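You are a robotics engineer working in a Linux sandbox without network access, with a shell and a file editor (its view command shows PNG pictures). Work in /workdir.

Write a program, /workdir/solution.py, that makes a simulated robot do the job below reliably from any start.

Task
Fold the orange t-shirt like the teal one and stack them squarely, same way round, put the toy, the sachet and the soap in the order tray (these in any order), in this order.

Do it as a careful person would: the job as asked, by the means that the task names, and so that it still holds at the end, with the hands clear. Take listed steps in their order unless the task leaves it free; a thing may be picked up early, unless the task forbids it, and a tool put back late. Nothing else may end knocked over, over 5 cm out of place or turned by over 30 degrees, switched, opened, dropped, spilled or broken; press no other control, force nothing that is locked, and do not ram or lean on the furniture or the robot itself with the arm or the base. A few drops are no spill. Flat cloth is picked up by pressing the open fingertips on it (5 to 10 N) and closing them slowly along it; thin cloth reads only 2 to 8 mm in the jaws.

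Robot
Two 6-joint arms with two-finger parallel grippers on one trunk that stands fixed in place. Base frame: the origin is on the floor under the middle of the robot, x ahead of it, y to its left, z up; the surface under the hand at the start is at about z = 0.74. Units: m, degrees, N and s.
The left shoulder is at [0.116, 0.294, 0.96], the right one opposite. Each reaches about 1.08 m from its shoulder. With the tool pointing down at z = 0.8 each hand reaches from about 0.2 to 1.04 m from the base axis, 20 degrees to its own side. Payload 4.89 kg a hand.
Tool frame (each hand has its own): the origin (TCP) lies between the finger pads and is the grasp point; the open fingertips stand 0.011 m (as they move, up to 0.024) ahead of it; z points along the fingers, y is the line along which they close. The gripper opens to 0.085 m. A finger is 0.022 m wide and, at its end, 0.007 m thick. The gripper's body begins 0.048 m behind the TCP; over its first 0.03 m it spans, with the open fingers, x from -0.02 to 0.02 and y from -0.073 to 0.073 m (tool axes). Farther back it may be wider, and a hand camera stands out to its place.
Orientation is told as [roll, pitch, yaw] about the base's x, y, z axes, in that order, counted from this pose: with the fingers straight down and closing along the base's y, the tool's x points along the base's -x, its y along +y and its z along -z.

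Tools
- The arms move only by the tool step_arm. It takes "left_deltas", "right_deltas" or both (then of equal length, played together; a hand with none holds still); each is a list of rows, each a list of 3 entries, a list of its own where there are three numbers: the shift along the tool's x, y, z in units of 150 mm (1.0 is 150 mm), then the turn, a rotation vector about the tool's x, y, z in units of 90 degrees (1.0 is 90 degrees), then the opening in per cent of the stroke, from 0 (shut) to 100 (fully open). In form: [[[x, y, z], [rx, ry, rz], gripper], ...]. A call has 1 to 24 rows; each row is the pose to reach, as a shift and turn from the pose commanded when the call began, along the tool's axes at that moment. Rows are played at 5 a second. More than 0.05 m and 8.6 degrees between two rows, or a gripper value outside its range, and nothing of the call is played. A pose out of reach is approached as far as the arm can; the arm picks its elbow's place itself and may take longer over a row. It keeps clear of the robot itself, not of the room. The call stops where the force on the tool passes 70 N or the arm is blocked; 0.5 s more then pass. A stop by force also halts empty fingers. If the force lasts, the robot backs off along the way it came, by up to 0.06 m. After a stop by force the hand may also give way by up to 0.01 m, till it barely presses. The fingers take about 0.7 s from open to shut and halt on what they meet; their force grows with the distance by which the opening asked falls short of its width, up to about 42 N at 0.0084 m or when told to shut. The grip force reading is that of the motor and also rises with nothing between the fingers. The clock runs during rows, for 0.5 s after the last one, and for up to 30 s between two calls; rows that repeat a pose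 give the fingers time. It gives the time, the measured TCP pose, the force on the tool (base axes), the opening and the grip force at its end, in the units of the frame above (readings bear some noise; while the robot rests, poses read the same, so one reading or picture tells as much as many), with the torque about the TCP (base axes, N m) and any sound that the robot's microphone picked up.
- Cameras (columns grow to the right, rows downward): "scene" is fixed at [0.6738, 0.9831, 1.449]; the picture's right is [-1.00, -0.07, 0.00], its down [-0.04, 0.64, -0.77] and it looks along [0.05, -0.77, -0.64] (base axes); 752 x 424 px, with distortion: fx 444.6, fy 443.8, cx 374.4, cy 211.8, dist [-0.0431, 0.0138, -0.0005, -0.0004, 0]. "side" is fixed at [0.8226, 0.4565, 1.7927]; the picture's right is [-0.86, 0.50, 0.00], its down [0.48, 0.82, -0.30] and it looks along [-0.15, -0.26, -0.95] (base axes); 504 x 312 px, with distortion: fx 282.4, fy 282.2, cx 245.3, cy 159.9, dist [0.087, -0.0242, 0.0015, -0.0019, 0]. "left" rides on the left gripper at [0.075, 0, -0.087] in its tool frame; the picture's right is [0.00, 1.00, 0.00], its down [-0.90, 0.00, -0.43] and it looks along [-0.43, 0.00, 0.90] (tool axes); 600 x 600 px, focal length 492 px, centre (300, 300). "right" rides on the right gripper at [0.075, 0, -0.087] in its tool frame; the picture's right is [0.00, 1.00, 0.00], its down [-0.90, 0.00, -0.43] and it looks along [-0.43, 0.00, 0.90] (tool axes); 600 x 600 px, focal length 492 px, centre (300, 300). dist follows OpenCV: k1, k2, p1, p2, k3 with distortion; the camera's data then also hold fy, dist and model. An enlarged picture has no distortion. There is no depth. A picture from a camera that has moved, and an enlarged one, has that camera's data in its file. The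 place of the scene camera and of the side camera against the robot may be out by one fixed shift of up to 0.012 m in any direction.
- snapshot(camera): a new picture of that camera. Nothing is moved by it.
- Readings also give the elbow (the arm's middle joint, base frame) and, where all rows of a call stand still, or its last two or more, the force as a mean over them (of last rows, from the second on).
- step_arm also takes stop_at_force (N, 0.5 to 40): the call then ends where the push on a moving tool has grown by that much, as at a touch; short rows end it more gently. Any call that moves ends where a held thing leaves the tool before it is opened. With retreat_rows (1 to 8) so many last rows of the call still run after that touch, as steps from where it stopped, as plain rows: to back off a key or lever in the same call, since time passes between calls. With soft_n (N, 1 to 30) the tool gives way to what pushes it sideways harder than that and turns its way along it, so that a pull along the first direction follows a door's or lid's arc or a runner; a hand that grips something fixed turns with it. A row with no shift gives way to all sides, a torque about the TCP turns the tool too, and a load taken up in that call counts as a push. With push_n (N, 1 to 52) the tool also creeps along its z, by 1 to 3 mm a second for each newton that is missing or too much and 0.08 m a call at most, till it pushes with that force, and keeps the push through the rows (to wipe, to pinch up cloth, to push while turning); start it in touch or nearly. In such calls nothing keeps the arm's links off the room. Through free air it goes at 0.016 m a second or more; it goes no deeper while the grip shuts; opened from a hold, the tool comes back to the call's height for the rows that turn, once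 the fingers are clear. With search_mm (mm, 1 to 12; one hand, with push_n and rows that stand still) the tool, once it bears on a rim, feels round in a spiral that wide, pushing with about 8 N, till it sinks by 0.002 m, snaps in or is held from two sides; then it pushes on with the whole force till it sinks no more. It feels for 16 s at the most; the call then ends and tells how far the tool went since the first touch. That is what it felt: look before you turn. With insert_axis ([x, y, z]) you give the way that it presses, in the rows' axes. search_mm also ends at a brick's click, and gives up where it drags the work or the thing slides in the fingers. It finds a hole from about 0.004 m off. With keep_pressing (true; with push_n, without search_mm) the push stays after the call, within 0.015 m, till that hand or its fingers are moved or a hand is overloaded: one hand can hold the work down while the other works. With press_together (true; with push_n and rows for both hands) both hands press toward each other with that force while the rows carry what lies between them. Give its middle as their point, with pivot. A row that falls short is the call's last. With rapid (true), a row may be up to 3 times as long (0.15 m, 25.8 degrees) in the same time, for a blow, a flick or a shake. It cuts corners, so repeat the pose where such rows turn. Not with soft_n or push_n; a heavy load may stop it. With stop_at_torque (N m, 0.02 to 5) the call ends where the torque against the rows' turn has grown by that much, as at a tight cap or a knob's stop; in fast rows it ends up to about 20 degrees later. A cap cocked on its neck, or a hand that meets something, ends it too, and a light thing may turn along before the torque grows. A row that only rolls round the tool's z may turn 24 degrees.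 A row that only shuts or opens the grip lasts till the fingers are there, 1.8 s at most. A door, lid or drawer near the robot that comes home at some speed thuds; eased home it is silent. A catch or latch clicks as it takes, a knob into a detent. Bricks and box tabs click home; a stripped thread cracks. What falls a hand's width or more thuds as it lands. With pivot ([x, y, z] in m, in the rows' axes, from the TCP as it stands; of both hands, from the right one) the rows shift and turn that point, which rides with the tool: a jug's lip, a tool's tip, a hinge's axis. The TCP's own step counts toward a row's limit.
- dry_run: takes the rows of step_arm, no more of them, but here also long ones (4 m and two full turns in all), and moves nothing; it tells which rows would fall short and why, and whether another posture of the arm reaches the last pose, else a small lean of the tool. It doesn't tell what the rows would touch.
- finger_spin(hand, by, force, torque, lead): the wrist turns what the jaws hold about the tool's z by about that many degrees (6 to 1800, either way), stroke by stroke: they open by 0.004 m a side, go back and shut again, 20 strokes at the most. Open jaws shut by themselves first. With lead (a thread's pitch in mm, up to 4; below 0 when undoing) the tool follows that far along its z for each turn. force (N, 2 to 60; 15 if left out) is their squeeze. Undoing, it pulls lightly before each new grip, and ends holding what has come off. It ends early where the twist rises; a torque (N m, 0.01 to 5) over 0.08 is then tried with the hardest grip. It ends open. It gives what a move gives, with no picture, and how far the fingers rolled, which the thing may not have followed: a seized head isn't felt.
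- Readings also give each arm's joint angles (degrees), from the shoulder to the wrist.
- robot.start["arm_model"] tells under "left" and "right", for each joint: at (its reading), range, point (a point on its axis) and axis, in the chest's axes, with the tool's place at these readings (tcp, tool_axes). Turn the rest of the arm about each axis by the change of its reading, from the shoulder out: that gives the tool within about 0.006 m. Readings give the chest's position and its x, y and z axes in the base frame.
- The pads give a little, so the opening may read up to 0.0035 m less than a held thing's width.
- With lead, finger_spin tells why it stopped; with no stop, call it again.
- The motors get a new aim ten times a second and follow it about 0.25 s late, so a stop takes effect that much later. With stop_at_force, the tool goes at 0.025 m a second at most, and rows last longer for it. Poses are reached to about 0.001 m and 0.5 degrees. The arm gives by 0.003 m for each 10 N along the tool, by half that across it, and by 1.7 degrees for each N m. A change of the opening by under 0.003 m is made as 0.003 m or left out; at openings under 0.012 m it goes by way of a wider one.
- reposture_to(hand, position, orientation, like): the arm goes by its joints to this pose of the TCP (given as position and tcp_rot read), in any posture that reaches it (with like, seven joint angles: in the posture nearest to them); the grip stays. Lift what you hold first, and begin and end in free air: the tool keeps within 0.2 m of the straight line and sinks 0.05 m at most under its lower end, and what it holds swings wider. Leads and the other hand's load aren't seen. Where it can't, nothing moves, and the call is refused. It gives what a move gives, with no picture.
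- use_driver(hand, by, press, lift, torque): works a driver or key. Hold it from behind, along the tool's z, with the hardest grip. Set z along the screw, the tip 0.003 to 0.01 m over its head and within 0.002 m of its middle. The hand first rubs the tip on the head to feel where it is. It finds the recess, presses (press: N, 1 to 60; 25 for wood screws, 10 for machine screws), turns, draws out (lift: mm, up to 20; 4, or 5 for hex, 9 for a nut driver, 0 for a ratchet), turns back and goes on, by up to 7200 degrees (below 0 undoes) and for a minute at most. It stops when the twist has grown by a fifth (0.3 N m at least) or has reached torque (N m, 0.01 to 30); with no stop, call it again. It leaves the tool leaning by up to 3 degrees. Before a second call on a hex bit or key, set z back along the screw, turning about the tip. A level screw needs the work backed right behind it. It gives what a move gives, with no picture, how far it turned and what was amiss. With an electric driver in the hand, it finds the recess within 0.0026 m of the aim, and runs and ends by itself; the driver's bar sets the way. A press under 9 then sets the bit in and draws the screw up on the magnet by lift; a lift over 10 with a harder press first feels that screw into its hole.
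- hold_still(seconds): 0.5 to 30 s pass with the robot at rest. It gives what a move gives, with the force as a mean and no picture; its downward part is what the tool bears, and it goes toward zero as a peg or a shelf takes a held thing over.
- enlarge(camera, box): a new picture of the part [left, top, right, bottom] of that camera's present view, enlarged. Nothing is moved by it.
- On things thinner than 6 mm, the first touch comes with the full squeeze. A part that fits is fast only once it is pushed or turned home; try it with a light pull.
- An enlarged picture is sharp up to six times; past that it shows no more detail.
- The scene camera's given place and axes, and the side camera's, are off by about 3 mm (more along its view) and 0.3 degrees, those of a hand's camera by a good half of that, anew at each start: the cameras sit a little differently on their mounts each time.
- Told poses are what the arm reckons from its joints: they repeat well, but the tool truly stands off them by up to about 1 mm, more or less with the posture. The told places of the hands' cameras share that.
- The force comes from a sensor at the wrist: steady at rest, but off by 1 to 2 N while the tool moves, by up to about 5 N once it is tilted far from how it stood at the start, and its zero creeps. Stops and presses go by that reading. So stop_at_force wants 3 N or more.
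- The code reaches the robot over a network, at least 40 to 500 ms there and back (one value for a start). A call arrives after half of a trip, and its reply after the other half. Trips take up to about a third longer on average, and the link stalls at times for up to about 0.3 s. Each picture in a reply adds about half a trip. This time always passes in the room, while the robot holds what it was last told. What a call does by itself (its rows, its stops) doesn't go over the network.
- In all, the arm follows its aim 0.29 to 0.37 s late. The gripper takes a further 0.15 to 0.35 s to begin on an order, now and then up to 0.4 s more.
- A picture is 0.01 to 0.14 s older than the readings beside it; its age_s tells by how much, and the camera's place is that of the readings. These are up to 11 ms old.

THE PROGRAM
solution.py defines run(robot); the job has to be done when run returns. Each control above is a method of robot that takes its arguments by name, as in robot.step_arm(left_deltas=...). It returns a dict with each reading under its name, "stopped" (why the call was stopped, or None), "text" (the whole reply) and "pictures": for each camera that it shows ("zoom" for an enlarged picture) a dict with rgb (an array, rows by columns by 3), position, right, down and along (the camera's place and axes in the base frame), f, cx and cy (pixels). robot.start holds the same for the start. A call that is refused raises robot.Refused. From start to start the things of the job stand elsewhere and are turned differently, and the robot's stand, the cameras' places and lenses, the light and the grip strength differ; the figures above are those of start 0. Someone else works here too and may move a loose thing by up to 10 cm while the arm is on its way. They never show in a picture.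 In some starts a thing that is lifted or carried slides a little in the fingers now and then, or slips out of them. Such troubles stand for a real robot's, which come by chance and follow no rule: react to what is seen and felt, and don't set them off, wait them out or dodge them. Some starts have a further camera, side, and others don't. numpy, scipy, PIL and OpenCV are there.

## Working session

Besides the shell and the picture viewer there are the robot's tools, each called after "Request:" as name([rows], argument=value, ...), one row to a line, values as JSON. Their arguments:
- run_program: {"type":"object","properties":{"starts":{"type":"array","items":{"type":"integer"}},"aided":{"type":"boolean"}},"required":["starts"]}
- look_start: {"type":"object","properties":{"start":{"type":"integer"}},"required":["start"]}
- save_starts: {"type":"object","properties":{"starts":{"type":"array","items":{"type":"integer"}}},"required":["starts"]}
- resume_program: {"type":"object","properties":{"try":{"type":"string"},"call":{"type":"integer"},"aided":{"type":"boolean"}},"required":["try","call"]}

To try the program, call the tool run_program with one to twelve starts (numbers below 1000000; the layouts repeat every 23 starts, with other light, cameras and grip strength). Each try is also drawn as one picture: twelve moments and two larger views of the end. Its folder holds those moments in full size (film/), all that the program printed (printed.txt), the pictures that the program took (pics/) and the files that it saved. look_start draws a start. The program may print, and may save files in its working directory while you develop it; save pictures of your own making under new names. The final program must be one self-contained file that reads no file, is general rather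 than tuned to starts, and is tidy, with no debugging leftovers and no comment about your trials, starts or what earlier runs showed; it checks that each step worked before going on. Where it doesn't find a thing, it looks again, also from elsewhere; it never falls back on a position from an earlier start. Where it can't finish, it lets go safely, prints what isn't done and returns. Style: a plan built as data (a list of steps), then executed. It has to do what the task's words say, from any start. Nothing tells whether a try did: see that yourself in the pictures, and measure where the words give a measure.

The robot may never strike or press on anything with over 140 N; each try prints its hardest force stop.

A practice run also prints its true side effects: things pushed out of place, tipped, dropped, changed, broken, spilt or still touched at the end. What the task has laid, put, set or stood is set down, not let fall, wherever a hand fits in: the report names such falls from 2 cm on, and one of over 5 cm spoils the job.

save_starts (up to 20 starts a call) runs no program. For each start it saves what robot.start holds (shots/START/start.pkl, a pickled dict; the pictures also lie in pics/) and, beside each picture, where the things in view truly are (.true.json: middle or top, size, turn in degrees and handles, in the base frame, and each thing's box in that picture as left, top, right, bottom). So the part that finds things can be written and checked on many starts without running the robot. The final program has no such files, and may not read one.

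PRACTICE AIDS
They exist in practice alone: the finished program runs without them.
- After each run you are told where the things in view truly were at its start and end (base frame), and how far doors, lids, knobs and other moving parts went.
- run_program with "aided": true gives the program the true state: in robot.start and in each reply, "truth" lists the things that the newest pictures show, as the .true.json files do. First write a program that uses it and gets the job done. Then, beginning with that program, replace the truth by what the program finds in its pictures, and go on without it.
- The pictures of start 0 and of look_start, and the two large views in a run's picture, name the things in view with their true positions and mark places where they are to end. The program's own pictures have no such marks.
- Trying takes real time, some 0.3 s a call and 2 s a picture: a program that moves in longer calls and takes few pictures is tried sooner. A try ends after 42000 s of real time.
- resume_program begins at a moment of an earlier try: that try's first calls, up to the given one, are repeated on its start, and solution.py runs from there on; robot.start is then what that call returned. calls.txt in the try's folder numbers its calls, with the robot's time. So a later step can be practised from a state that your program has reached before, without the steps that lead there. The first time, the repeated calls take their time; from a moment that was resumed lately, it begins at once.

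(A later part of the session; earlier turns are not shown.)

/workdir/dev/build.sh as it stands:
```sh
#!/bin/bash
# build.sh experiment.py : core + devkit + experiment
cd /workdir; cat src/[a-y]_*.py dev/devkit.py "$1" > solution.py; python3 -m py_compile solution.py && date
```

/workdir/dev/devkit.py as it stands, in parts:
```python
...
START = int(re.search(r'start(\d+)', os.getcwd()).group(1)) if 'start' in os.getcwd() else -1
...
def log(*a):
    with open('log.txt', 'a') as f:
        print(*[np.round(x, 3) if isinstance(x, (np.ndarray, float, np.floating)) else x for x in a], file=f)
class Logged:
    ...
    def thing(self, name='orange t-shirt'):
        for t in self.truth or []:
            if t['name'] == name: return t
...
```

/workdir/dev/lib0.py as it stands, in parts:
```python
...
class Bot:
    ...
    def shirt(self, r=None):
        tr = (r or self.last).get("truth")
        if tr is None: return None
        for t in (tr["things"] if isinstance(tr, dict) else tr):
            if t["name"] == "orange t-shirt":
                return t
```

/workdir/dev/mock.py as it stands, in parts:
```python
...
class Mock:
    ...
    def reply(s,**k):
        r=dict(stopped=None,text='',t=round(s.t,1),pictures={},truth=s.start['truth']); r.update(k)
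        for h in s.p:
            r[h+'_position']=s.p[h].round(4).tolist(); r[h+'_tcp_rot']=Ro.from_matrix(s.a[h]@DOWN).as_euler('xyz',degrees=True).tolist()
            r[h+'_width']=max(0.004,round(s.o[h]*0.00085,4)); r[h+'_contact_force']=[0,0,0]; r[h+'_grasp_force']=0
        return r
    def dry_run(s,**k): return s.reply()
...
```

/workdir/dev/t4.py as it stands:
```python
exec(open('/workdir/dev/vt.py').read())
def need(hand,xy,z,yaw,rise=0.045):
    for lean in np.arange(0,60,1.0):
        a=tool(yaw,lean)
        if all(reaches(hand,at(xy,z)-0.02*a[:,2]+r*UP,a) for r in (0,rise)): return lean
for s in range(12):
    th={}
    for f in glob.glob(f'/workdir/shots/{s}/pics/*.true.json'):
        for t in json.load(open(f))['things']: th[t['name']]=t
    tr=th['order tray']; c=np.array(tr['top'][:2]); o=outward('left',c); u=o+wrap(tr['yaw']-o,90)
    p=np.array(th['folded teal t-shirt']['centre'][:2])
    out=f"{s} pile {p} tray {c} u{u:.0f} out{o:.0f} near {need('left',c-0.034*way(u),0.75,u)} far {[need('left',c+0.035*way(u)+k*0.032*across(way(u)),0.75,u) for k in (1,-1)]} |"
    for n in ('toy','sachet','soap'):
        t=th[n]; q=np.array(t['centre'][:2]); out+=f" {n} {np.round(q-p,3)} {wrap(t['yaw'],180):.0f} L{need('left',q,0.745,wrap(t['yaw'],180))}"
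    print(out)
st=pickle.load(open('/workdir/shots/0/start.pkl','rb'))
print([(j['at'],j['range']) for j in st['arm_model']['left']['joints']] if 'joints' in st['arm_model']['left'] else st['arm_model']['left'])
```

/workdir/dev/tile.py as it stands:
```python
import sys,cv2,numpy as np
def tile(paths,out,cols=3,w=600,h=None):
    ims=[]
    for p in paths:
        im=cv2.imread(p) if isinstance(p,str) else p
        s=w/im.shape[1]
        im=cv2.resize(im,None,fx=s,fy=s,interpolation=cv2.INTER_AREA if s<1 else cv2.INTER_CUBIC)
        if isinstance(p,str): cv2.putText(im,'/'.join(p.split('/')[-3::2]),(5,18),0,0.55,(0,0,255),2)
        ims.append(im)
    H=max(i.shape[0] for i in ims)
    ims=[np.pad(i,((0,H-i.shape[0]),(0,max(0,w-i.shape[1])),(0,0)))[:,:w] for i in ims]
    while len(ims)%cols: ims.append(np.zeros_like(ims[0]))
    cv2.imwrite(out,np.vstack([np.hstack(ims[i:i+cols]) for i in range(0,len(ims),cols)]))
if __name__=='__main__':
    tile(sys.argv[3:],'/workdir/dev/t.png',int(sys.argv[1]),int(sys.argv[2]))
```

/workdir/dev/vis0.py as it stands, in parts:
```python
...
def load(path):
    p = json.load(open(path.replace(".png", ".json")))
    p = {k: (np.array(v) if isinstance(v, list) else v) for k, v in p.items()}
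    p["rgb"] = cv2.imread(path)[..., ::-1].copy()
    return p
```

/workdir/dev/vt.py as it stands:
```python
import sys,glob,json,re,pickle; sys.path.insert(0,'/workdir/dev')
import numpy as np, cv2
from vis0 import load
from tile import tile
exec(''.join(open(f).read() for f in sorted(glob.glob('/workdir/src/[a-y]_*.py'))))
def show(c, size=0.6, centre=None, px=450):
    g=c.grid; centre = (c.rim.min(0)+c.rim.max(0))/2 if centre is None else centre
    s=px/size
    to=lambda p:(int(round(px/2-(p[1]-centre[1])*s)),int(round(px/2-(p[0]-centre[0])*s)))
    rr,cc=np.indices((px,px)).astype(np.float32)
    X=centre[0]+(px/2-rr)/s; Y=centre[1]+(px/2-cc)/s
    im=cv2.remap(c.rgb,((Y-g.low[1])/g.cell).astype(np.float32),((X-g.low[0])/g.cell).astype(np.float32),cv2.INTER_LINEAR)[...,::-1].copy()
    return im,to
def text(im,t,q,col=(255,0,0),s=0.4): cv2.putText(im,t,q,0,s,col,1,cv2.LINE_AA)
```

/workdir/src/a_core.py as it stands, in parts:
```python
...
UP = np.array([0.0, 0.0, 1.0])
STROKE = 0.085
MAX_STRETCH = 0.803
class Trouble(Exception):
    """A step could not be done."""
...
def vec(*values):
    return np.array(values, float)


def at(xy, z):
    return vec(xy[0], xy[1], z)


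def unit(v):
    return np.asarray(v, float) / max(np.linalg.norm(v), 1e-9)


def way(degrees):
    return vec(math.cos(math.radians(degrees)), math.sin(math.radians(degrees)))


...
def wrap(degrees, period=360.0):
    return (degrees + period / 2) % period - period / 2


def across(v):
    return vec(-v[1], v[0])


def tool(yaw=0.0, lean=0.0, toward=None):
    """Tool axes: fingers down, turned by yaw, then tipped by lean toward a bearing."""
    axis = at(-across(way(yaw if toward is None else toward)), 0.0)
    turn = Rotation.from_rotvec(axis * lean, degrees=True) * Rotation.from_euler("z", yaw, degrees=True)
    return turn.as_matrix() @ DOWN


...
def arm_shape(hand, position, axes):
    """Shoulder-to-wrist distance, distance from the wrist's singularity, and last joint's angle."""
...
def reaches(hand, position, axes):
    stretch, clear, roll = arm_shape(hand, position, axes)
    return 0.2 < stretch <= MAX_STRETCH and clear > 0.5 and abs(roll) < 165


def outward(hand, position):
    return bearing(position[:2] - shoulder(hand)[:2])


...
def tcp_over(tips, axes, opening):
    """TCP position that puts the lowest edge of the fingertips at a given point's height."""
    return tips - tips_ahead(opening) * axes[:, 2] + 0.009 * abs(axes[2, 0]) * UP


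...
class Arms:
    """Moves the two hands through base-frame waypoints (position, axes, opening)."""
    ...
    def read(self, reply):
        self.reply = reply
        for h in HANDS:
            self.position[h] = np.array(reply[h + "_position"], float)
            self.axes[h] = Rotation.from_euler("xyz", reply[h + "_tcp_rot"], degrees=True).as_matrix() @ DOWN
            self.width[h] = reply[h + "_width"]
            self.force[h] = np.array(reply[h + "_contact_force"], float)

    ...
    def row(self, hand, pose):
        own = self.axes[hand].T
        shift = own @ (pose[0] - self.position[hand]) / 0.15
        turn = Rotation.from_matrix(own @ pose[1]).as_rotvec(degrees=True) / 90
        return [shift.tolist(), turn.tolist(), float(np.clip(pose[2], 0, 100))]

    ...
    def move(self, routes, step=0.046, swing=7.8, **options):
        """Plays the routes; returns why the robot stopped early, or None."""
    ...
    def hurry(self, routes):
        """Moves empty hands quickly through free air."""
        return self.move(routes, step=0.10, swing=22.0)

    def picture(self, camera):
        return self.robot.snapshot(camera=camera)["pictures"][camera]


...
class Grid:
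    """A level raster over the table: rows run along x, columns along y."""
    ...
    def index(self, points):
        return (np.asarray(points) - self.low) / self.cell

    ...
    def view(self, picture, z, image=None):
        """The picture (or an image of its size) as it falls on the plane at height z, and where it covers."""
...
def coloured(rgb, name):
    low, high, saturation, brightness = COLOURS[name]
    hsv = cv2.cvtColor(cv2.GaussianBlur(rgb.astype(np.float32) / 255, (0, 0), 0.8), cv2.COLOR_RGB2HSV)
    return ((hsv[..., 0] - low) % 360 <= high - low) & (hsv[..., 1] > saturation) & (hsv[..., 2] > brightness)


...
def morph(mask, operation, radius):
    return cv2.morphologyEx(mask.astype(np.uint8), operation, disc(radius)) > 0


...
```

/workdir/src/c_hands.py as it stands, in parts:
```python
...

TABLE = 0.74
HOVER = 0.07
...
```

```bash
cd /workdir; python3 dev/tile.py 4 480 $(for s in 0 1 2 3 4 5 6 7 8 9 10 11; do echo shots/$s/pics/000_left.png; done)
```

```text
(no output)
```

View /workdir/dev/t.png

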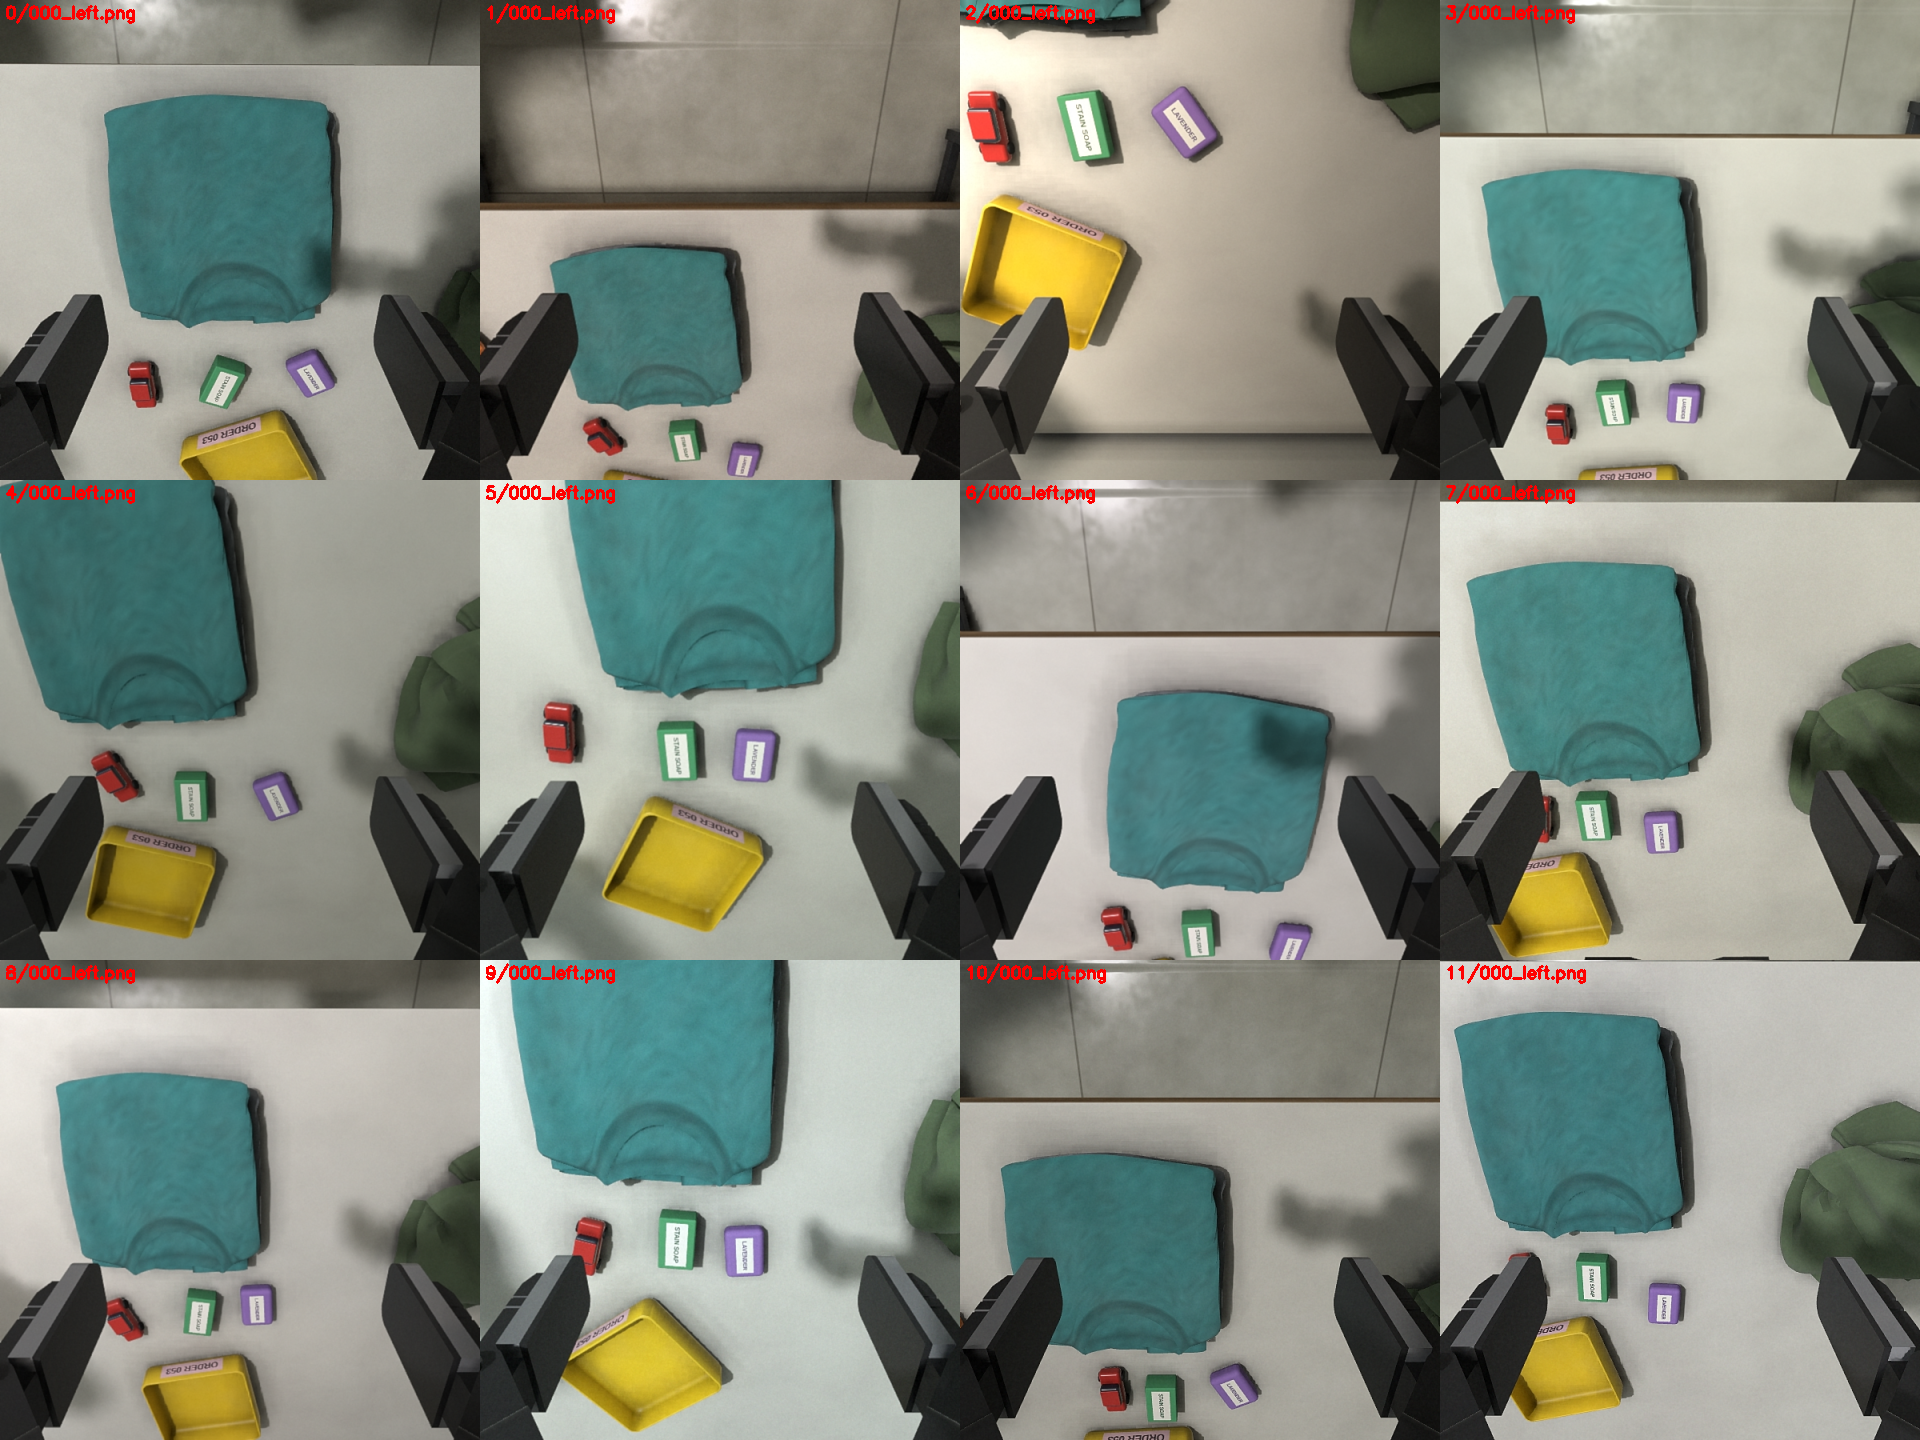

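```bash
cd /workdir; sed -i "s/c=np.array(tr\['top'\]\[:2\])/c=np.array(tr.get('top',tr.get('centre'))[:2])/; s/            return lean/            return int(lean)/; s/: return lean/: return int(lean)/" dev/t4.py; python3 dev/t4.py | cut -c1-900; grep -h -o '{"name": "order tray"[^}]*}' shots/2/pics/*.true.json | head -3
```

```text
0 pile [0.56  0.447] tray [0.928 0.478] u24 out4 near 0 far [0, 2] | toy [ 0.224 -0.105] 2 L0 sachet [0.205 0.101] 30 L0 soap [ 0.217 -0.007] -22 L0
1 pile [0.719 0.271] tray [1.086 0.224] u-17 out-11 near 25 far [None, None] | toy [ 0.197 -0.087] 28 L0 sachet [0.247 0.115] -8 L0 soap [0.202 0.03 ] 6 L0
2 pile [0.38 0.31] tray [0.755 0.271] u-24 out-12 near 0 far [0, 0] | toy [ 0.209 -0.067] 0 L0 sachet [0.205 0.125] 36 L0 soap [0.208 0.029] 7 L0
3 pile [0.662 0.285] tray [1.079 0.301] u6 out-7 near 21 far [42, None] | toy [ 0.245 -0.078] -1 L0 sachet [0.205 0.093] -4 L0 soap [0.202 0.001] 5 L0
4 pile [0.526 0.256] tray [0.89  0.237] u-17 out-12 near 0 far [0, 0] | toy [ 0.196 -0.046] 26 L0 sachet [0.225 0.149] 23 L0 soap [0.223 0.045] 0 L0
5 pile [0.436 0.333] tray [0.786 0.297] u-26 out-10 near 0 far [0, 0] | toy [ 0.171 -0.156] -7 L0 sachet [0.197 0.046] -4 L0 soap [ 0.191 -0.034] 2 L0
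6 pile [0.631 0.452] tray [0.994 0.351] u18 out-4 near 0 far [12, 19] | toy [ 0.208 -0.118] 9 L0 sachet [0.236 0.102] -9 L0 soap [ 0.213 -0.016] 4 L0
7 pile [0.536 0.318] tray [0.866 0.219] u11 out-14 near 0 far [0, 0] | toy [ 0.185 -0.089] -8 L0 sachet [0.206 0.065] 3 L0 soap [ 0.178 -0.018] 2 L0
8 pile [0.544 0.359] tray [0.907 0.387] u11 out-2 near 0 far [0, 0] | toy [ 0.208 -0.076] 23 L0 sachet [0.182 0.104] 3 L0 soap [0.193 0.028] -8 L0
9 pile [0.582 0.292] tray [0.954 0.251] u-54 out-11 near 0 far [16, 3] | toy [ 0.198 -0.086] -17 L0 sachet [0.204 0.084] 3 L0 soap [0.188 0.012] -5 L0
10 pile [0.628 0.289] tray [0.985 0.29 ] u4 out-8 near 0 far [13, 16] | toy [ 0.199 -0.028] 3 L0 sachet [0.194 0.124] 29 L0 soap [0.213 0.033] 0 L0
11 pile [0.58  0.357] tray [0.929 0.287] u15 out-9 near 0 far [0, 4] | toy [ 0.19  -0.091] 9 L0 sachet [0.234 0.085] -3 L0 soap [ 0.19  -0.005] -3 L0
{'at': [-23.74, -9.37, 0.0, 116.29, 106.94, 90.0, -23.73], 'range': [[-170.0, 170.0], [-95.0, 112.0], [0.0, 0.0], [2.0, 164.0], [-66.0, 273.0], [-170.0, 170.0], [-175.0, 175.0]], 'point': [[0.06, 0.42, 0.0], [0.1156, 0.2937, 0.0], [0.1156, 0.2937, 0.0], [-0.0005, 0.3857, 0.4193], [0.3428, 0.5367, 0.3053], [0.3939, 0.4205, 0.3053], [0.4855, 0.4608, 0.2053]], 'axis': [[0.0, 0.0, -1.0], [-0.4027, 0.9153, 0.0], [0.0, 0.0, 0.0], [-0.4027, 0.9153, 0.0], [0.4027, -0.9153, 0.0], [0.9153, 0.4027, 0.0004], [-0.0004, -0.0001, 1.0]], 'slides': [False, False, False, False, False, False, False], 'tcp': [0.4855, 0.4608, 0.0633], 'tool_axes': [[-1.0, -0.0003, -0.0004], [-0.0003, 1.0, 0.0001], [0.0004, 0.0001, -1.0]]}
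{"name": "order tray", "top": [0.755, 0.271, 0.744], "size": [0.144, 0.144], "yaw": -114.0}
{"name": "order tray", "centre": [0.755, 0.271, 0.757], "size": [0.15, 0.15, 0.035], "yaw": -114.0, "tilt": 0, "foot_top_z": [0.74, 0.775], "box": [1, 243, 209, 438]}
{"name": "order tray", "top": [0.755, 0.271, 0.744], "size": [0.144, 0.144], "yaw": -114.0}
```

Request:
save_starts(starts=[23,25,27,28,30,31,32,34,46,48,50,51,53,54,55,57,69,71,73,74])

```text
shots/23: start.pkl, pics/000_scene.true.json, pics/000_right.true.json, pics/000_left.true.json, pics/000_side.true.json
shots/25: start.pkl, pics/000_scene.true.json, pics/000_right.true.json, pics/000_left.true.json, pics/000_side.true.json
shots/27: start.pkl, pics/000_scene.true.json, pics/000_right.true.json, pics/000_left.true.json, pics/000_side.true.json
shots/28: start.pkl, pics/000_scene.true.json, pics/000_right.true.json, pics/000_left.true.json, pics/000_side.true.json
shots/30: start.pkl, pics/000_scene.true.json, pics/000_right.true.json, pics/000_left.true.json, pics/000_side.true.json
shots/31: start.pkl, pics/000_scene.true.json, pics/000_right.true.json, pics/000_left.true.json, pics/000_side.true.json
shots/32: start.pkl, pics/000_scene.true.json, pics/000_right.true.json, pics/000_left.true.json, pics/000_side.true.json
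shots/34: start.pkl, pics/000_scene.true.json, pics/000_right.true.json, pics/000_left.true.json, pics/000_side.true.json
shots/46: start.pkl, pics/000_scene.true.json, pics/000_right.true.json, pics/000_left.true.json, pics/000_side.true.json
shots/48: start.pkl, pics/000_scene.true.json, pics/000_right.true.json, pics/000_left.true.json, pics/000_side.true.json
shots/50: start.pkl, pics/000_scene.true.json, pics/000_right.true.json, pics/000_left.true.json, pics/000_side.true.json
shots/51: start.pkl, pics/000_scene.true.json, pics/000_right.true.json, pics/000_left.true.json, pics/000_side.true.json
shots/53: start.pkl, pics/000_scene.true.json, pics/000_right.true.json, pics/000_left.true.json, pics/000_side.true.json
shots/54: start.pkl, pics/000_scene.true.json, pics/000_right.true.json, pics/000_left.true.json, pics/000_side.true.json
shots/55: start.pkl, pics/000_scene.true.json, pics/000_right.true.json, pics/000_left.true.json, pics/000_side.true.json
shots/57: start.pkl, pics/000_scene.true.json, pics/000_right.true.json, pics/000_left.true.json, pics/000_side.true.json
shots/69: start.pkl, pics/000_scene.true.json, pics/000_right.true.json, pics/000_left.true.json, pics/000_side.true.json
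shots/71: start.pkl, pics/000_scene.true.json, pics/000_right.true.json, pics/000_left.true.json, pics/000_side.true.json
shots/73: start.pkl, pics/000_scene.true.json, pics/000_right.true.json, pics/000_left.true.json, pics/000_side.true.json
shots/74: start.pkl, pics/000_scene.true.json, pics/000_right.true.json, pics/000_left.true.json, pics/000_side.true.json
```

```bash
cd /workdir; cat > src/b_boxes.py <<'E'


# ---------------------------------------------------------------- solid things in pictures

# Length and width of a thing, and the heights over the table between which its colour shows.
SHAPES = {
    "teal": (0.244, 0.215, 0.024, 0.037),
    "tray": (0.150, 0.150, 0.003, 0.035),
    "toy": (0.068, 0.031, 0.008, 0.017),
    "sachet": (0.060, 0.042, 0.004, 0.014),
    "soap": (0.062, 0.038, 0.002, 0.021),
}


class Box:
    """The rectangle round a footprint."""

    def __init__(self, points):
        centre, size, angle = cv2.minAreaRect(np.asarray(points, np.float32))
        self.centre, self.length, self.width = vec(*centre), max(size), min(size)
        self.yaw = wrap(angle if size[0] >= size[1] else angle + 90, 180)

    def misfit(self, name):
        length, width = SHAPES[name][:2]
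        return max(abs(self.length / length - 1), abs(self.width / width - 1))


def cast(picture, pixels, z):
    """Where the rays through these pixels of a hand camera meet the plane at height z."""
    x, y = (pixels[:, 0] - picture["cx"]) / picture["f"], (pixels[:, 1] - picture["cy"]) / picture["f"]
    rays = picture["along"] + x[:, None] * picture["right"] + y[:, None] * picture["down"]
    reach = (z - picture["position"][2]) / np.minimum(rays[:, 2], -0.05)
    return (picture["position"] + reach[:, None] * rays)[:, :2].astype(np.float32)


def find_box(picture, name, tolerance):
    """The patch of a thing's colour whose footprint comes closest to its size, or None."""
    mask = morph(morph(coloured(picture["rgb"], name), cv2.MORPH_CLOSE, 3), cv2.MORPH_OPEN, 1)
    boxes = []
    for contour in cv2.findContours(mask.astype(np.uint8), cv2.RETR_EXTERNAL, cv2.CHAIN_APPROX_SIMPLE)[0]:
        if cv2.contourArea(contour) > 60:
            pixels = cv2.convexHull(contour)[:, 0] + 0.5
            low, high = (cv2.convexHull(1000 * cast(picture, pixels, TABLE + z)) for z in SHAPES[name][2:])
            area, footprint = cv2.intersectConvexConvex(low, high)
            if area > 0:
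                boxes.append(Box(footprint[:, 0] / 1000))
    best = min(boxes, key=lambda box: box.misfit(name), default=None)
    return best if best and best.misfit(name) < tolerance else None


def collar_marks(picture, box, z, heading):
    """How strongly the seams of a collar show at that end of a folded shirt."""
    grid = Grid(box.centre - 0.15, box.centre + 0.15, 0.001)
    rgb, seen = grid.view(picture, z)
    shade = np.log(rgb.max(2).astype(np.float32) + 8)
    lines = cv2.GaussianBlur(shade, (0, 0), 6) - cv2.GaussianBlur(shade, (0, 0), 1.5)
    run, aside = (grid.xy - box.centre) @ way(heading), (grid.xy - box.centre) @ across(way(heading))
    patch = seen & (run > 0.04) & (run < 0.09) & (np.abs(aside) < 0.055)
    return np.sqrt(np.mean(lines[patch] ** 2)) if patch.any() else 0.0
E
sed -i 's/^TABLE = 0.74$//' src/c_hands.py; sed -i 's/^STROKE = 0.085$/TABLE = 0.74\nSTROKE = 0.085/' src/a_core.py
cat > dev/t5.py <<'E'
exec(open('/workdir/dev/vt.py').read())
N={'teal':'folded teal t-shirt','tray':'order tray','toy':'toy','sachet':'sachet','soap':'soap'}
for d in sorted(glob.glob('/workdir/shots/*'),key=lambda d:int(d.split('/')[-1])):
    th={}
    for f in glob.glob(d+'/pics/*.true.json'):
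        for t in json.load(open(f))['things']: th[t['name']]=t
    p=load(d+'/pics/000_left.png'); out=d.split('/')[-1]
    for n in N:
        b=find_box(p,n,0.3); t=th.get(N[n])
        if b is None or t is None: out+=f' {n} -'; continue
        e=(b.centre-np.array(t.get('centre',t.get('top'))[:2]))*1000
        out+=f" {n}({e[0]:.0f},{e[1]:.0f},{wrap(b.yaw-t['yaw'],90):.0f}°,{b.length*1000:.0f}x{b.width*1000:.0f})"
        if n=='teal': out+=str([int(1000*collar_marks(p,b,0.779,b.yaw+k)) for k in (0,90,180,270)]).replace(' ','')
    print(out)
E
python3 dev/t5.py
```

```text
0 teal(-5,-2,0°,226x202)[37,25,13,15] tray - toy(-5,-2,1°,64x27) sachet(-2,-2,-1°,58x40) soap(-2,-1,-0°,58x35)
1 teal(-9,-3,1°,223x203)[35,21,13,100] tray - toy(-4,-6,-0°,65x33) sachet(-2,-2,-1°,58x39) soap(-3,-2,1°,57x35)
2 teal - tray(-2,3,-0°,152x145) toy(-1,2,0°,65x28) sachet(-0,2,-0°,58x40) soap(-1,3,0°,60x35)
3 teal(-5,-0,1°,222x203)[39,32,12,104] tray - toy - sachet(-3,-2,1°,57x40) soap(-3,-0,-1°,58x35)
4 teal(-0,3,0°,225x205)[40,37,13,15] tray(-2,3,-0°,150x144) toy(-1,1,-0°,64x29) sachet(-1,1,0°,57x40) soap(-1,2,0°,58x36)
5 teal(28,2,-2°,206x174)[18,77,25,271] tray(-1,0,-1°,147x144) toy(-3,0,0°,63x25) sachet(0,0,0°,57x40) soap(-1,1,-0°,59x37)
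6 teal(-6,-1,2°,226x204)[36,19,24,14] tray - toy - sachet(0,1,0°,58x40) soap(1,1,0°,59x36)
7 teal(-6,-2,1°,226x204)[39,28,13,14] tray(-3,-2,1°,146x145) toy - sachet(-3,-3,0°,57x40) soap(-3,-2,-1°,58x35)
8 teal(-2,4,0°,228x206)[37,24,13,15] tray(6,4,0°,149x147) toy(3,1,-0°,64x29) sachet(4,5,-1°,58x41) soap(3,5,-0°,59x37)
9 teal(24,1,1°,205x178)[18,66,24,252] tray(-2,3,0°,144x144) toy - sachet(-1,1,-0°,58x41) soap(-1,3,-0°,59x38)
10 teal(-5,-0,1°,225x204)[39,22,13,135] tray - toy - sachet(0,0,-0°,59x40) soap(-1,0,0°,59x36)
11 teal(-5,3,0°,229x206)[39,32,14,15] tray(-3,1,-1°,145x145) toy - sachet(-2,1,-1°,58x41) soap(-2,2,-0°,59x36)
23 teal(-5,3,1°,226x203)[37,36,12,15] tray - toy(-4,3,0°,65x26) sachet(1,5,-0°,58x40) soap(0,5,1°,57x34)
25 teal(29,1,0°,206x168)[193,93,28,241] tray - toy(-2,-2,0°,63x28) sachet(-1,0,-0°,58x40) soap(-1,-0,0°,60x37)
27 teal(5,23,-5°,224x178)[42,189,173,386] tray(5,14,-2°,150x126) toy - sachet(0,0,0°,57x39) soap(0,1,0°,58x36)
28 teal - tray(0,-1,-1°,152x145) toy - sachet(1,1,-0°,58x41) soap(0,1,-0°,61x37)
30 teal(-6,-0,1°,226x203)[38,27,12,13] tray(-12,-2,-0°,143x130) toy - sachet(-3,-1,-1°,57x41) soap(-4,-0,-1°,58x36)
31 teal(4,-1,-1°,218x211)[40,26,21,218] tray(3,-3,0°,149x148) toy(-0,-6,-1°,62x31) sachet(1,-0,0°,57x40) soap(1,-2,0°,59x36)
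32 teal(12,-1,1°,207x198)[17,40,22,42] tray(-2,-0,-0°,146x145) toy(-4,0,0°,64x25) sachet(-3,0,0°,59x42) soap(-3,1,0°,60x38)
34 teal(-2,-4,1°,228x203)[38,20,14,15] tray(2,-4,-0°,146x146) toy(0,-5,0°,64x26) sachet(2,-4,-0°,57x40) soap(1,-2,0°,58x36)
46 teal(-3,-3,1°,228x204)[39,20,13,15] tray(2,-2,-0°,149x147) toy(-3,-4,-0°,63x28) sachet(-1,-2,-0°,57x39) soap(-0,-2,-0°,59x36)
48 teal - tray(4,5,0°,148x137) toy - sachet(0,-1,-0°,60x41) soap(-0,-1,0°,61x37)
50 teal(-3,-2,1°,229x208)[38,24,51,172] tray(2,7,0°,146x133) toy - sachet(-2,-3,-0°,57x40) soap(-1,-2,0°,58x36)
51 teal - tray - toy - sachet(3,-1,1°,57x40) soap(2,-1,-0°,58x36)
53 teal(-3,-2,1°,229x204)[38,18,14,16] tray(-3,-3,-1°,150x137) toy - sachet(2,0,1°,58x41) soap(1,-0,0°,59x36)
54 teal(-3,2,0°,225x205)[38,27,12,73] tray - toy(-1,-1,-0°,63x29) sachet(1,1,0°,58x41) soap(-0,2,0°,58x37)
55 teal(2,4,0°,224x197)[42,57,114,274] tray(6,-1,1°,150x145) toy - sachet(3,-1,-0°,58x41) soap(2,-1,-0°,59x36)
57 teal(-6,-2,0°,228x205)[38,21,13,14] tray(-13,-6,-1°,147x124) toy(-4,-3,-2°,64x25) sachet(-2,-2,-0°,58x41) soap(-3,-2,0°,58x37)
69 teal(-2,-2,1°,230x205)[38,17,13,15] tray(4,-3,-0°,147x147) toy(-0,-3,0°,65x25) sachet(2,-1,-0°,58x40) soap(2,-1,0°,59x36)
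71 teal(20,2,0°,206x183)[19,62,28,204] tray(-1,10,-0°,144x132) toy(-3,-0,1°,63x26) sachet(-2,0,0°,57x40) soap(-3,1,0°,58x36)
73 teal - tray - toy(-1,-5,-1°,67x29) sachet(-1,1,0°,59x41) soap(-1,-0,0°,60x37)
74 teal - tray(3,-3,-0°,151x147) toy - sachet(1,-2,0°,58x41) soap(1,-3,-0°,58x36)
```

```bash
cd /workdir; cat > dev/t6.py <<'E'
exec(open('/workdir/dev/vt.py').read())
ims=[]
for s in (3,6,10,27,28,30,48,50,51,53,55,74):
    d=f'/workdir/shots/{s}'
    th={t['name']:t for t in json.load(open(d+'/pics/000_left.true.json'))['things']}
    p=load(d+'/pics/000_left.png')
    if 'toy' not in th or 'box' not in th['toy']: print(s,'no'); continue
    l,t,r,b=th['toy']['box']; cx,cy=(l+r)//2,(t+b)//2; x0,y0=max(cx-50,0),max(cy-50,0)
    m=coloured(p['rgb'],'toy')[y0:y0+100,x0:x0+100]; im=p['rgb'][y0:y0+100,x0:x0+100,::-1]
    hsv=cv2.cvtColor(p['rgb'].astype(np.float32)/255,cv2.COLOR_RGB2HSV)[t:b,l:r].reshape(-1,3); k=hsv[:,1]>0.5
    print(s,np.percentile((hsv[k,0]+180)%360-180,[5,25,50,75,95]).round(), np.percentile(hsv[k,2],[5,50,95]).round(2))
    ims.append(np.hstack([im,np.dstack([m*255]*3).astype(np.uint8)]))
tile(ims,'/workdir/dev/t.png',4,400)
E
python3 dev/t6.py
```

```text
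3 [2. 3. 3. 4. 7.] [0.3  0.65 0.76]
6 [-0.  2.  2.  3.  4.] [0.29 0.64 0.73]
10 [ 0.  2.  3.  4. 10.] [0.15 0.51 0.6 ]
27 [2. 3. 4. 6. 9.] [0.27 0.62 0.72]
28 no
30 [-1.  2.  2.  2.  4.] [0.37 0.67 0.73]
48 [ 3.  3.  5.  7. 17.] [0.05 0.22 0.53]
50 [0. 1. 2. 3. 4.] [0.19 0.42 0.53]
51 no
53 [ 1.  3.  4.  5. 10.] [0.25 0.62 0.69]
55 [-1.  2.  2.  3.  5.] [0.24 0.57 0.64]
74 [0. 2. 2. 3. 5.] [0.37 0.8  0.91]
```

View /workdir/dev/t.png

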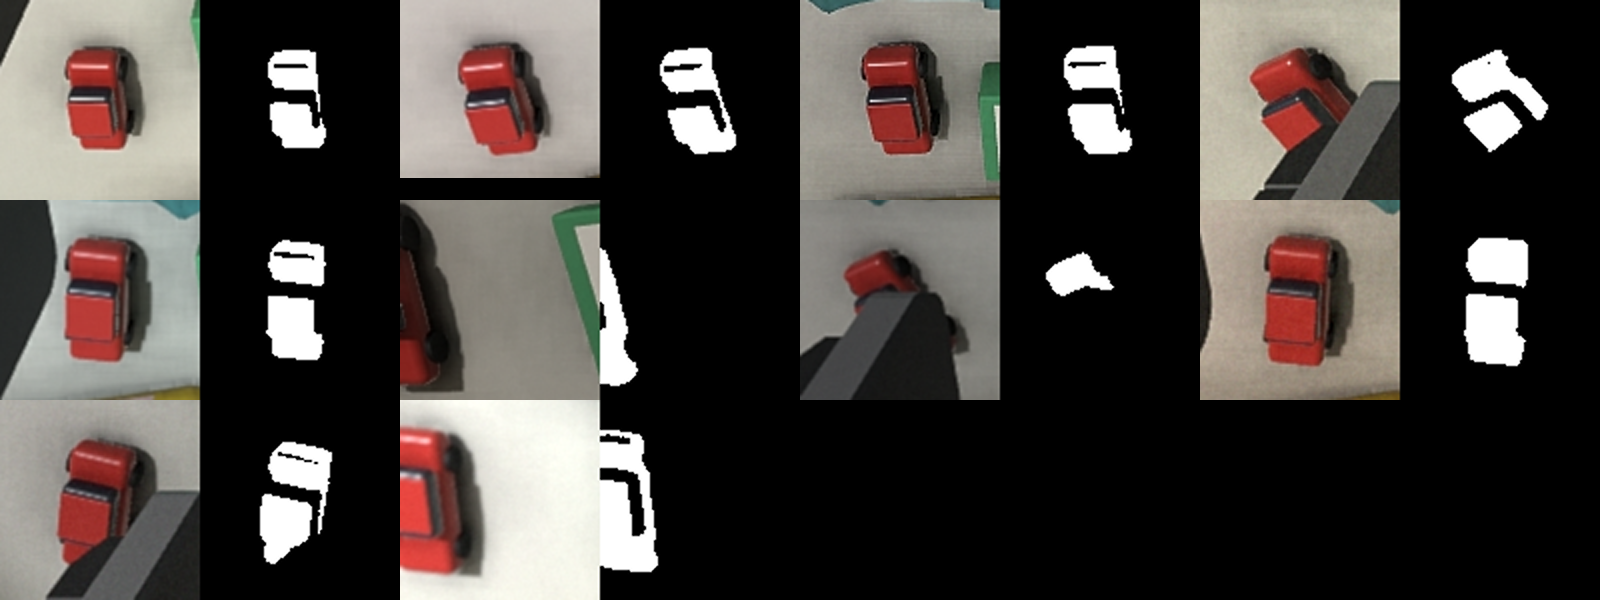

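```bash
cd /workdir; python3 - <<'E'
import re
s=open('src/b_boxes.py').read()
s=s.replace('''    "teal": (0.244, 0.215, 0.024, 0.037),''','''    "teal": (0.235, 0.210, 0.027, 0.035),''')
s=s.replace('''"toy": (0.068, 0.031, 0.008, 0.017)''','''"toy": (0.068, 0.031, 0.008, 0.014)''')
s=s.replace('''    def misfit(self, name):''','''    def corners(self):
        along, aside = way(self.yaw) * self.length / 2, across(way(self.yaw)) * self.width / 2
        return self.centre + np.array([along + aside, along - aside, -along - aside, -along + aside])

    def misfit(self, name):''')
s=s.replace('''def find_box(picture, name, tolerance):''','''def find_box(picture, name, tolerance, base=TABLE):''')
s=s.replace('''    mask = morph(morph(coloured(picture["rgb"], name), cv2.MORPH_CLOSE, 3), cv2.MORPH_OPEN, 1)
''','''    gap = 0.007 * picture["f"] / (picture["position"][2] - base)
    mask = morph(morph(coloured(picture["rgb"], name), cv2.MORPH_OPEN, 1), cv2.MORPH_CLOSE, gap)
''')
s=s.replace("TABLE + z)) for z in SHAPES","base + z)) for z in SHAPES")
s=s[:s.index('def collar_marks')]+'''def collar_marks(picture, box, heading):
    """How strongly the seams of a collar show at that end of the teal shirt."""
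    grid = Grid(box.centre - 0.15, box.centre + 0.15, 0.001)
    rgb, _ = grid.view(picture, PILE_TOP)
    shade = np.log(rgb.max(2).astype(np.float32) + 8)
    lines = cv2.GaussianBlur(shade, (0, 0), 5) - cv2.GaussianBlur(shade, (0, 0), 1.5)
    run, aside = (grid.xy - box.centre) @ way(heading), (grid.xy - box.centre) @ across(way(heading))
    patch = morph(coloured(rgb, "teal"), cv2.MORPH_ERODE, 12) & (run > 0.04) & (run < 0.088) & (np.abs(aside) < 0.055)
    return np.sqrt(np.mean(lines[patch] ** 2)) if patch.any() else 0.0
'''
s=s.replace('''# Length and width''','''PILE_TOP = TABLE + 0.04

# Length and width''')
open('src/b_boxes.py','w').write(s)
E
sed -i 's/collar_marks(p,b,0.779,b.yaw+k)/collar_marks(p,b,b.yaw+k)/' dev/t5.py; python3 dev/t5.py | sed 's/ sachet.*//; s/ tray[^t]*toy/ toy/' | paste - - | cut -c1-200
cat > src/d_eyes.py <<'E'


# ---------------------------------------------------------------- looking for things

CAMERA_PLACE = vec(0.075, 0.0, -0.087)
CAMERA_ALONG = unit(vec(-0.43, 0.0, 0.90))
CAMERA_SLANT = 25.5
LOOKOUTS = [(0.75, 0.33), (0.55, 0.40), (0.95, 0.30), (0.75, 0.60), (0.75, 0.05), (0.40, 0.15), (0.95, -0.10)]


def viewing(hand, target, distance, yaw=None):
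    """A pose from which the hand's camera sees a point from as steeply above as the arm allows."""
    for slant in np.arange(0.0, 61.0, 5.0):
        axes = tool(outward(hand, target) if yaw is None else yaw, slant - CAMERA_SLANT)
        position = target - axes @ (distance * CAMERA_ALONG + CAMERA_PLACE)
        if reaches(hand, position, axes):
            break
    return position, axes, 100.0


def clear_of_table(arms, hand, height=0.13):
    """A first waypoint straight up, for a hand that stands low."""
    position = arms.position[hand]
    return [(at(position, TABLE + height),)] if position[2] < TABLE + height - 0.02 else []


def look_at(arms, xy, distance):
    """A picture of a place on the table, taken by the left hand."""
    arms.hurry({"left": clear_of_table(arms, "left") + [viewing("left", at(xy, TABLE), distance)]})
    return arms.picture("left")


def search(arms, name, hint=None):
    """Finds a thing roughly: where it was last seen, or else from one lookout after another."""
    for xy in ([] if hint is None else [hint]) + LOOKOUTS:
        box = find_box(look_at(arms, xy, 0.55), name, 0.45)
        if box:
            return box
    raise Trouble("the %s is nowhere to be seen" % name)


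def measure(arms, name, distance, hint=None):
    """Finds a thing and looks at it squarely from close by; returns its footprint and that picture."""
    for _ in range(4):
        hint = search(arms, name).centre if hint is None else hint
        picture = look_at(arms, hint, distance)
        box = find_box(picture, name, 0.45)
        if box and box.misfit(name) < 0.2 and np.linalg.norm(box.centre - hint) < 0.1 * distance:
            return box, picture
        hint = (box or search(arms, name, hint)).centre
    raise Trouble("the %s cannot be made out clearly" % name)
E
cat > src/g_things.py <<'E'


# ---------------------------------------------------------------- small things into the tray

GOODS = ("soap", "sachet", "toy")
TRAY_FLOOR = 0.004
TRAY_HALF = 0.072
CARRY_HEIGHT = 0.046
GRIP_HEIGHT = 0.005


class Tray:
    """The order tray; its first axis is the one that points away from the robot."""

    def __init__(self, box, heading):
        self.centre, self.heading = box.centre, heading + wrap(box.yaw - heading, 90)
        self.axes = np.array([way(self.heading), across(way(self.heading))])

    def inside(self, points):
        return (np.asarray(points) - self.centre) @ self.axes.T

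    def outside(self, place):
        return self.centre + np.asarray(place) @ self.axes

    def holds(self, box):
        return box is not None and np.abs(self.inside(box.corners())).max() < TRAY_HALF + 0.008

    def free_place(self, name, wish, others):
        """The place nearest to the wish with room for a thing and for the fingers at its sides."""
        grid = Grid((-0.1, -0.1), (0.1, 0.1), 0.001)
        free = (np.abs(grid.xy).max(2) < TRAY_HALF).astype(np.uint8)
        for box in others:
            cv2.fillConvexPoly(free, grid.index(self.inside(box.corners()))[:, ::-1].round().astype(np.int32), 0)
        room = ndimage.distance_transform_edt(free) * grid.cell
        length, width = SHAPES[name][:2]
        run, aside = np.abs(np.mgrid[-40:41, -40:41]) * grid.cell
        shape = (run <= length / 2) & (aside <= width / 2) | (run <= 0.02) & (aside <= width / 2 + 0.008)
        room = cv2.erode(room.astype(np.float32), shape.astype(np.uint8))
        score = np.minimum(room, 0.006) - 0.03 * np.linalg.norm(grid.xy - wish, axis=2)
        return grid.place(np.unravel_index(np.argmax(score), grid.shape))


def lean_for(xy, yaw, least=0.0):
    """The least lean with which the left hand reaches down to a place, and how far behind it the fingers grip."""
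    for lean in np.arange(least, 46.0, 2.5):
        behind = 0.017 * np.clip((lean - 10) / 15, 0, 1)
        axes, tips = tool(yaw, lean), at(xy - behind * way(yaw), TABLE + 0.01)
        if all(reaches("left", tips - 0.022 * axes[:, 2] + rise * UP, axes) for rise in (0.0, CARRY_HEIGHT)):
            break
    return lean, behind


def survey_tray(job):
    """Looks into the tray; returns the footprints of the goods that lie in it."""
    box, picture = measure(job.arms, "tray", 0.30, job.seen.get("tray"))
    job.tray = Tray(box, job.tray.heading if job.tray else outward("left", box.centre))
    job.seen["tray"] = box.centre
    boxes = {name: find_box(picture, name, 0.5, TABLE + TRAY_FLOOR) for name in GOODS}
    return {name: box for name, box in boxes.items() if job.tray.holds(box)}


def hover_over(job, name, lean, behind):
    """Brings the open hand over a thing, following it if it has moved; returns where and how to grip it."""
    arms, box = job.arms, search(job.arms, name, job.seen["tray"] - vec(0.15, 0.0))
    for _ in range(5):
        ahead = outward("left", box.centre)
        yaw = ahead + wrap(box.yaw - ahead, 180)
        axes = tool(yaw, lean_for(box.centre, yaw, lean)[0])
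        spot = box.centre - behind * way(yaw)
        arms.hurry({"left": [(tcp_over(at(spot, TABLE + 0.085), axes, 100), axes, 100)]})
        seen = find_box(arms.picture("left"), name, 0.3)
        if seen and np.linalg.norm(seen.centre - box.centre) < 0.012 and abs(wrap(seen.yaw - yaw, 180)) < 8:
            yaw += wrap(seen.yaw - yaw, 180)
            return seen.centre - behind * way(yaw), tool(yaw, lean_for(box.centre, yaw, lean)[0])
        box = seen or search(arms, name, box.centre)
    raise Trouble("the %s does not stay in view" % name)


def grips(arms, name):
    return arms.width["left"] > SHAPES[name][1] - 0.009 and arms.reply["left_grasp_force"] > 6


def pick_up(job, name, lean, behind):
    """Grips a thing no harder than needed and lifts it; returns the TCP's height over its foot."""
    arms, width = job.arms, SHAPES[name][1]
    spot, axes = hover_over(job, name, lean, behind)
    wide = 100 * (width + 0.013) / STROKE
    low = tcp_over(at(spot, TABLE + GRIP_HEIGHT), axes, 100 * width / STROKE)
    arms.move({"left": [(low + 0.03 * UP, axes, wide, 4), (None, None, None, 2)]})
    if arms.move({"left": [(low,)]}, stop_at_force=6):
        raise Trouble("the fingers met something beside the %s" % name)
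    for squeeze in (0.003, 0.0065):
        arms.move({"left": [(None, None, 100 * (width - squeeze) / STROKE)]})
        if grips(arms, name):
            break
    arms.move({"left": [(low + CARRY_HEIGHT * UP, None, None, 3)]})
    if not grips(arms, name):
        raise Trouble("the %s did not come up" % name)
    return low[2] - TABLE


def set_down(job, name, place, height, behind):
    """Carries the held thing low over the rim and lowers it to the tray's floor."""
    arms = job.arms
    for _ in range(4):
        tray = job.tray
        axes = tool(tray.heading, lean_for(tray.outside(place), tray.heading)[0])
        spot = tray.outside(place) - behind * way(tray.heading)
        arms.move({"left": [(at(spot, TABLE + height + CARRY_HEIGHT), axes)]}, step=0.03)
        if not grips(arms, name):
            raise Trouble("the %s slipped out of the fingers" % name)
        picture = arms.picture("left")
        log("HELD", name, [(np.round(b.centre - q, 4), round(b.length, 3), round(b.width, 3), round(b.yaw - tray.heading)) if b else None for b, q in
                           ((find_box(picture, "tray", 0.5), tray.centre), (find_box(picture, name, 0.5, TABLE + CARRY_HEIGHT), tray.outside(place)))])
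        break
    arms.move({"left": [(at(spot, TABLE + TRAY_FLOOR + height + 0.001),)]}, stop_at_force=4)
    arms.move({"left": [(None, None, 100 * (arms.width["left"] + 0.007) / STROKE)]})
    arms.move({"left": [(arms.position["left"] - 0.05 * axes[:, 2],)]})


def put_in_tray(job, name, wish):
    inside = survey_tray(job)
    if name in inside:
        return
    place = job.tray.free_place(name, vec(*wish), inside.values())
    lean, behind = lean_for(job.tray.outside(place), job.tray.heading)
    log("PLACE", name, place, lean, behind, job.tray.centre, job.tray.heading, list(inside))
    set_down(job, name, place, pick_up(job, name, min(lean, 15.0), behind), behind)
E
cat > dev/e4.py <<'E'
class Job:
    def __init__(self, robot):
        self.R = Logged(robot); self.arms = Arms(self.R); self.seen = {}; self.tray = None

def run(robot):
    J = Job(robot); A = J.arms
    try:
        if START % 23 in (1, 3):
            for x in (1.08, 1.09, 1.10, 1.11, 1.12, 1.13):
                a = tool(-10, 40); p = vec(x, 0.22, 0.77)
                log('DRY', x, arm_shape('left', p, a)[0], J.R.dry_run(left_deltas=[A.row('left', (p, a, 50))])['text'][:160])
        A.hurry({'right': [(vec(0.5, -0.4, 1.1), tool(), 100)]})
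        box, pic = measure(A, 'teal', 0.5)
        t = J.R.thing('folded teal t-shirt')
        log('PILE', box.centre - np.array(t['centre'][:2]), wrap(box.yaw - t['yaw'], 90), box.length, box.width, [round(1000 * collar_marks(pic, box, box.yaw + k)) for k in (0, 90, 180, 270)])
        for name, wish in (('soap', (0.034, -0.003)), ('sachet', (-0.035, 0.034)), ('toy', (-0.028, -0.041))):
            for k in range(3):
                try:
                    put_in_tray(J, name, wish); break
                except Trouble as e:
                    print(e); log('TROUBLE', e); A.move({'left': [(None, None, 70)]})
        print(list(survey_tray(J)))
    except Exception:
        log(traceback.format_exc()); print('EXC')
E
dev/build.sh dev/e4.py
```

```text
0 teal(-4,-3,0°,228x203)[31,17,12,12] toy(-4,-3,0°,67x26)	1 teal(-8,-3,1°,226x205)[27,12,12,11] toy(-1,-7,-0°,68x36)
2 teal - toy(-1,2,0°,66x30)	3 teal(-4,-1,1°,225x204)[31,13,11,11] toy(-5,-2,-1°,67x26)
4 teal(-1,2,1°,228x207)[34,14,11,12] toy(-0,0,-0°,65x31)	5 teal(29,2,-2°,207x175)[15,30,21,12] toy(-2,-1,0°,65x27)
6 teal(-5,-1,2°,229x205)[29,14,18,12] toy(-0,-2,-2°,70x28)	7 teal(-5,-3,1°,228x206)[33,14,11,12] toy -
8 teal(-1,3,0°,230x207)[31,13,12,12] toy(4,0,-0°,66x31)	9 teal(24,1,1°,206x179)[16,32,20,12] toy(-2,3,1°,66x25)
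10 teal(-5,-1,1°,228x205)[31,14,12,12] toy(-1,-2,-0°,70x27)	11 teal(-4,2,0°,230x207)[32,14,12,13] toy -
23 teal(-5,2,1°,228x204)[29,26,11,12] toy(-2,2,0°,68x27)	25 teal(29,-0,0°,208x169)[18,31,22,11] toy(-1,-3,0°,65x30)
27 teal(6,22,-5°,225x180)[36,16,12,22] toy -	28 teal - toy -
30 teal(-5,-0,1°,228x205)[31,12,10,11] toy(-6,-0,0°,66x25)	31 teal(5,-2,-1°,219x214)[34,15,10,11] toy(1,-6,-1°,64x33)
32 teal(13,-1,1°,208x199)[15,31,18,13] toy(-3,-0,0°,66x26)	34 teal(-1,-5,1°,230x204)[32,15,12,13] toy(2,-5,0°,66x27)
46 teal(-5,-3,1°,234x205)[32,13,11,12] toy(-1,-5,-0°,66x29)	48 teal - toy -
50 teal(-3,-4,1°,230x213)[32,14,12,11] toy -	51 teal(47,20,-5°,182x147)[34,35,25,15] toy -
53 teal(-3,-2,1°,230x205)[31,13,12,13] toy(0,-2,1°,69x26)	54 teal(-2,1,0°,227x206)[31,13,11,11] toy(1,-2,-0°,66x32)
55 teal(2,3,0°,225x200)[35,14,12,14] toy(1,-3,-4°,69x26)	57 teal(-5,-3,0°,230x206)[31,13,11,12] toy(-3,-4,-2°,67x26)
69 teal(-2,-3,1°,231x206)[32,14,11,12] toy(1,-3,0°,67x26)	71 teal(20,-0,0°,211x184)[14,33,20,11] toy(-2,-1,1°,65x27)
73 teal - toy(-0,-6,-1°,67x31)	74 teal - toy(1,-0,-8°,66x22)
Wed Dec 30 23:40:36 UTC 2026
```

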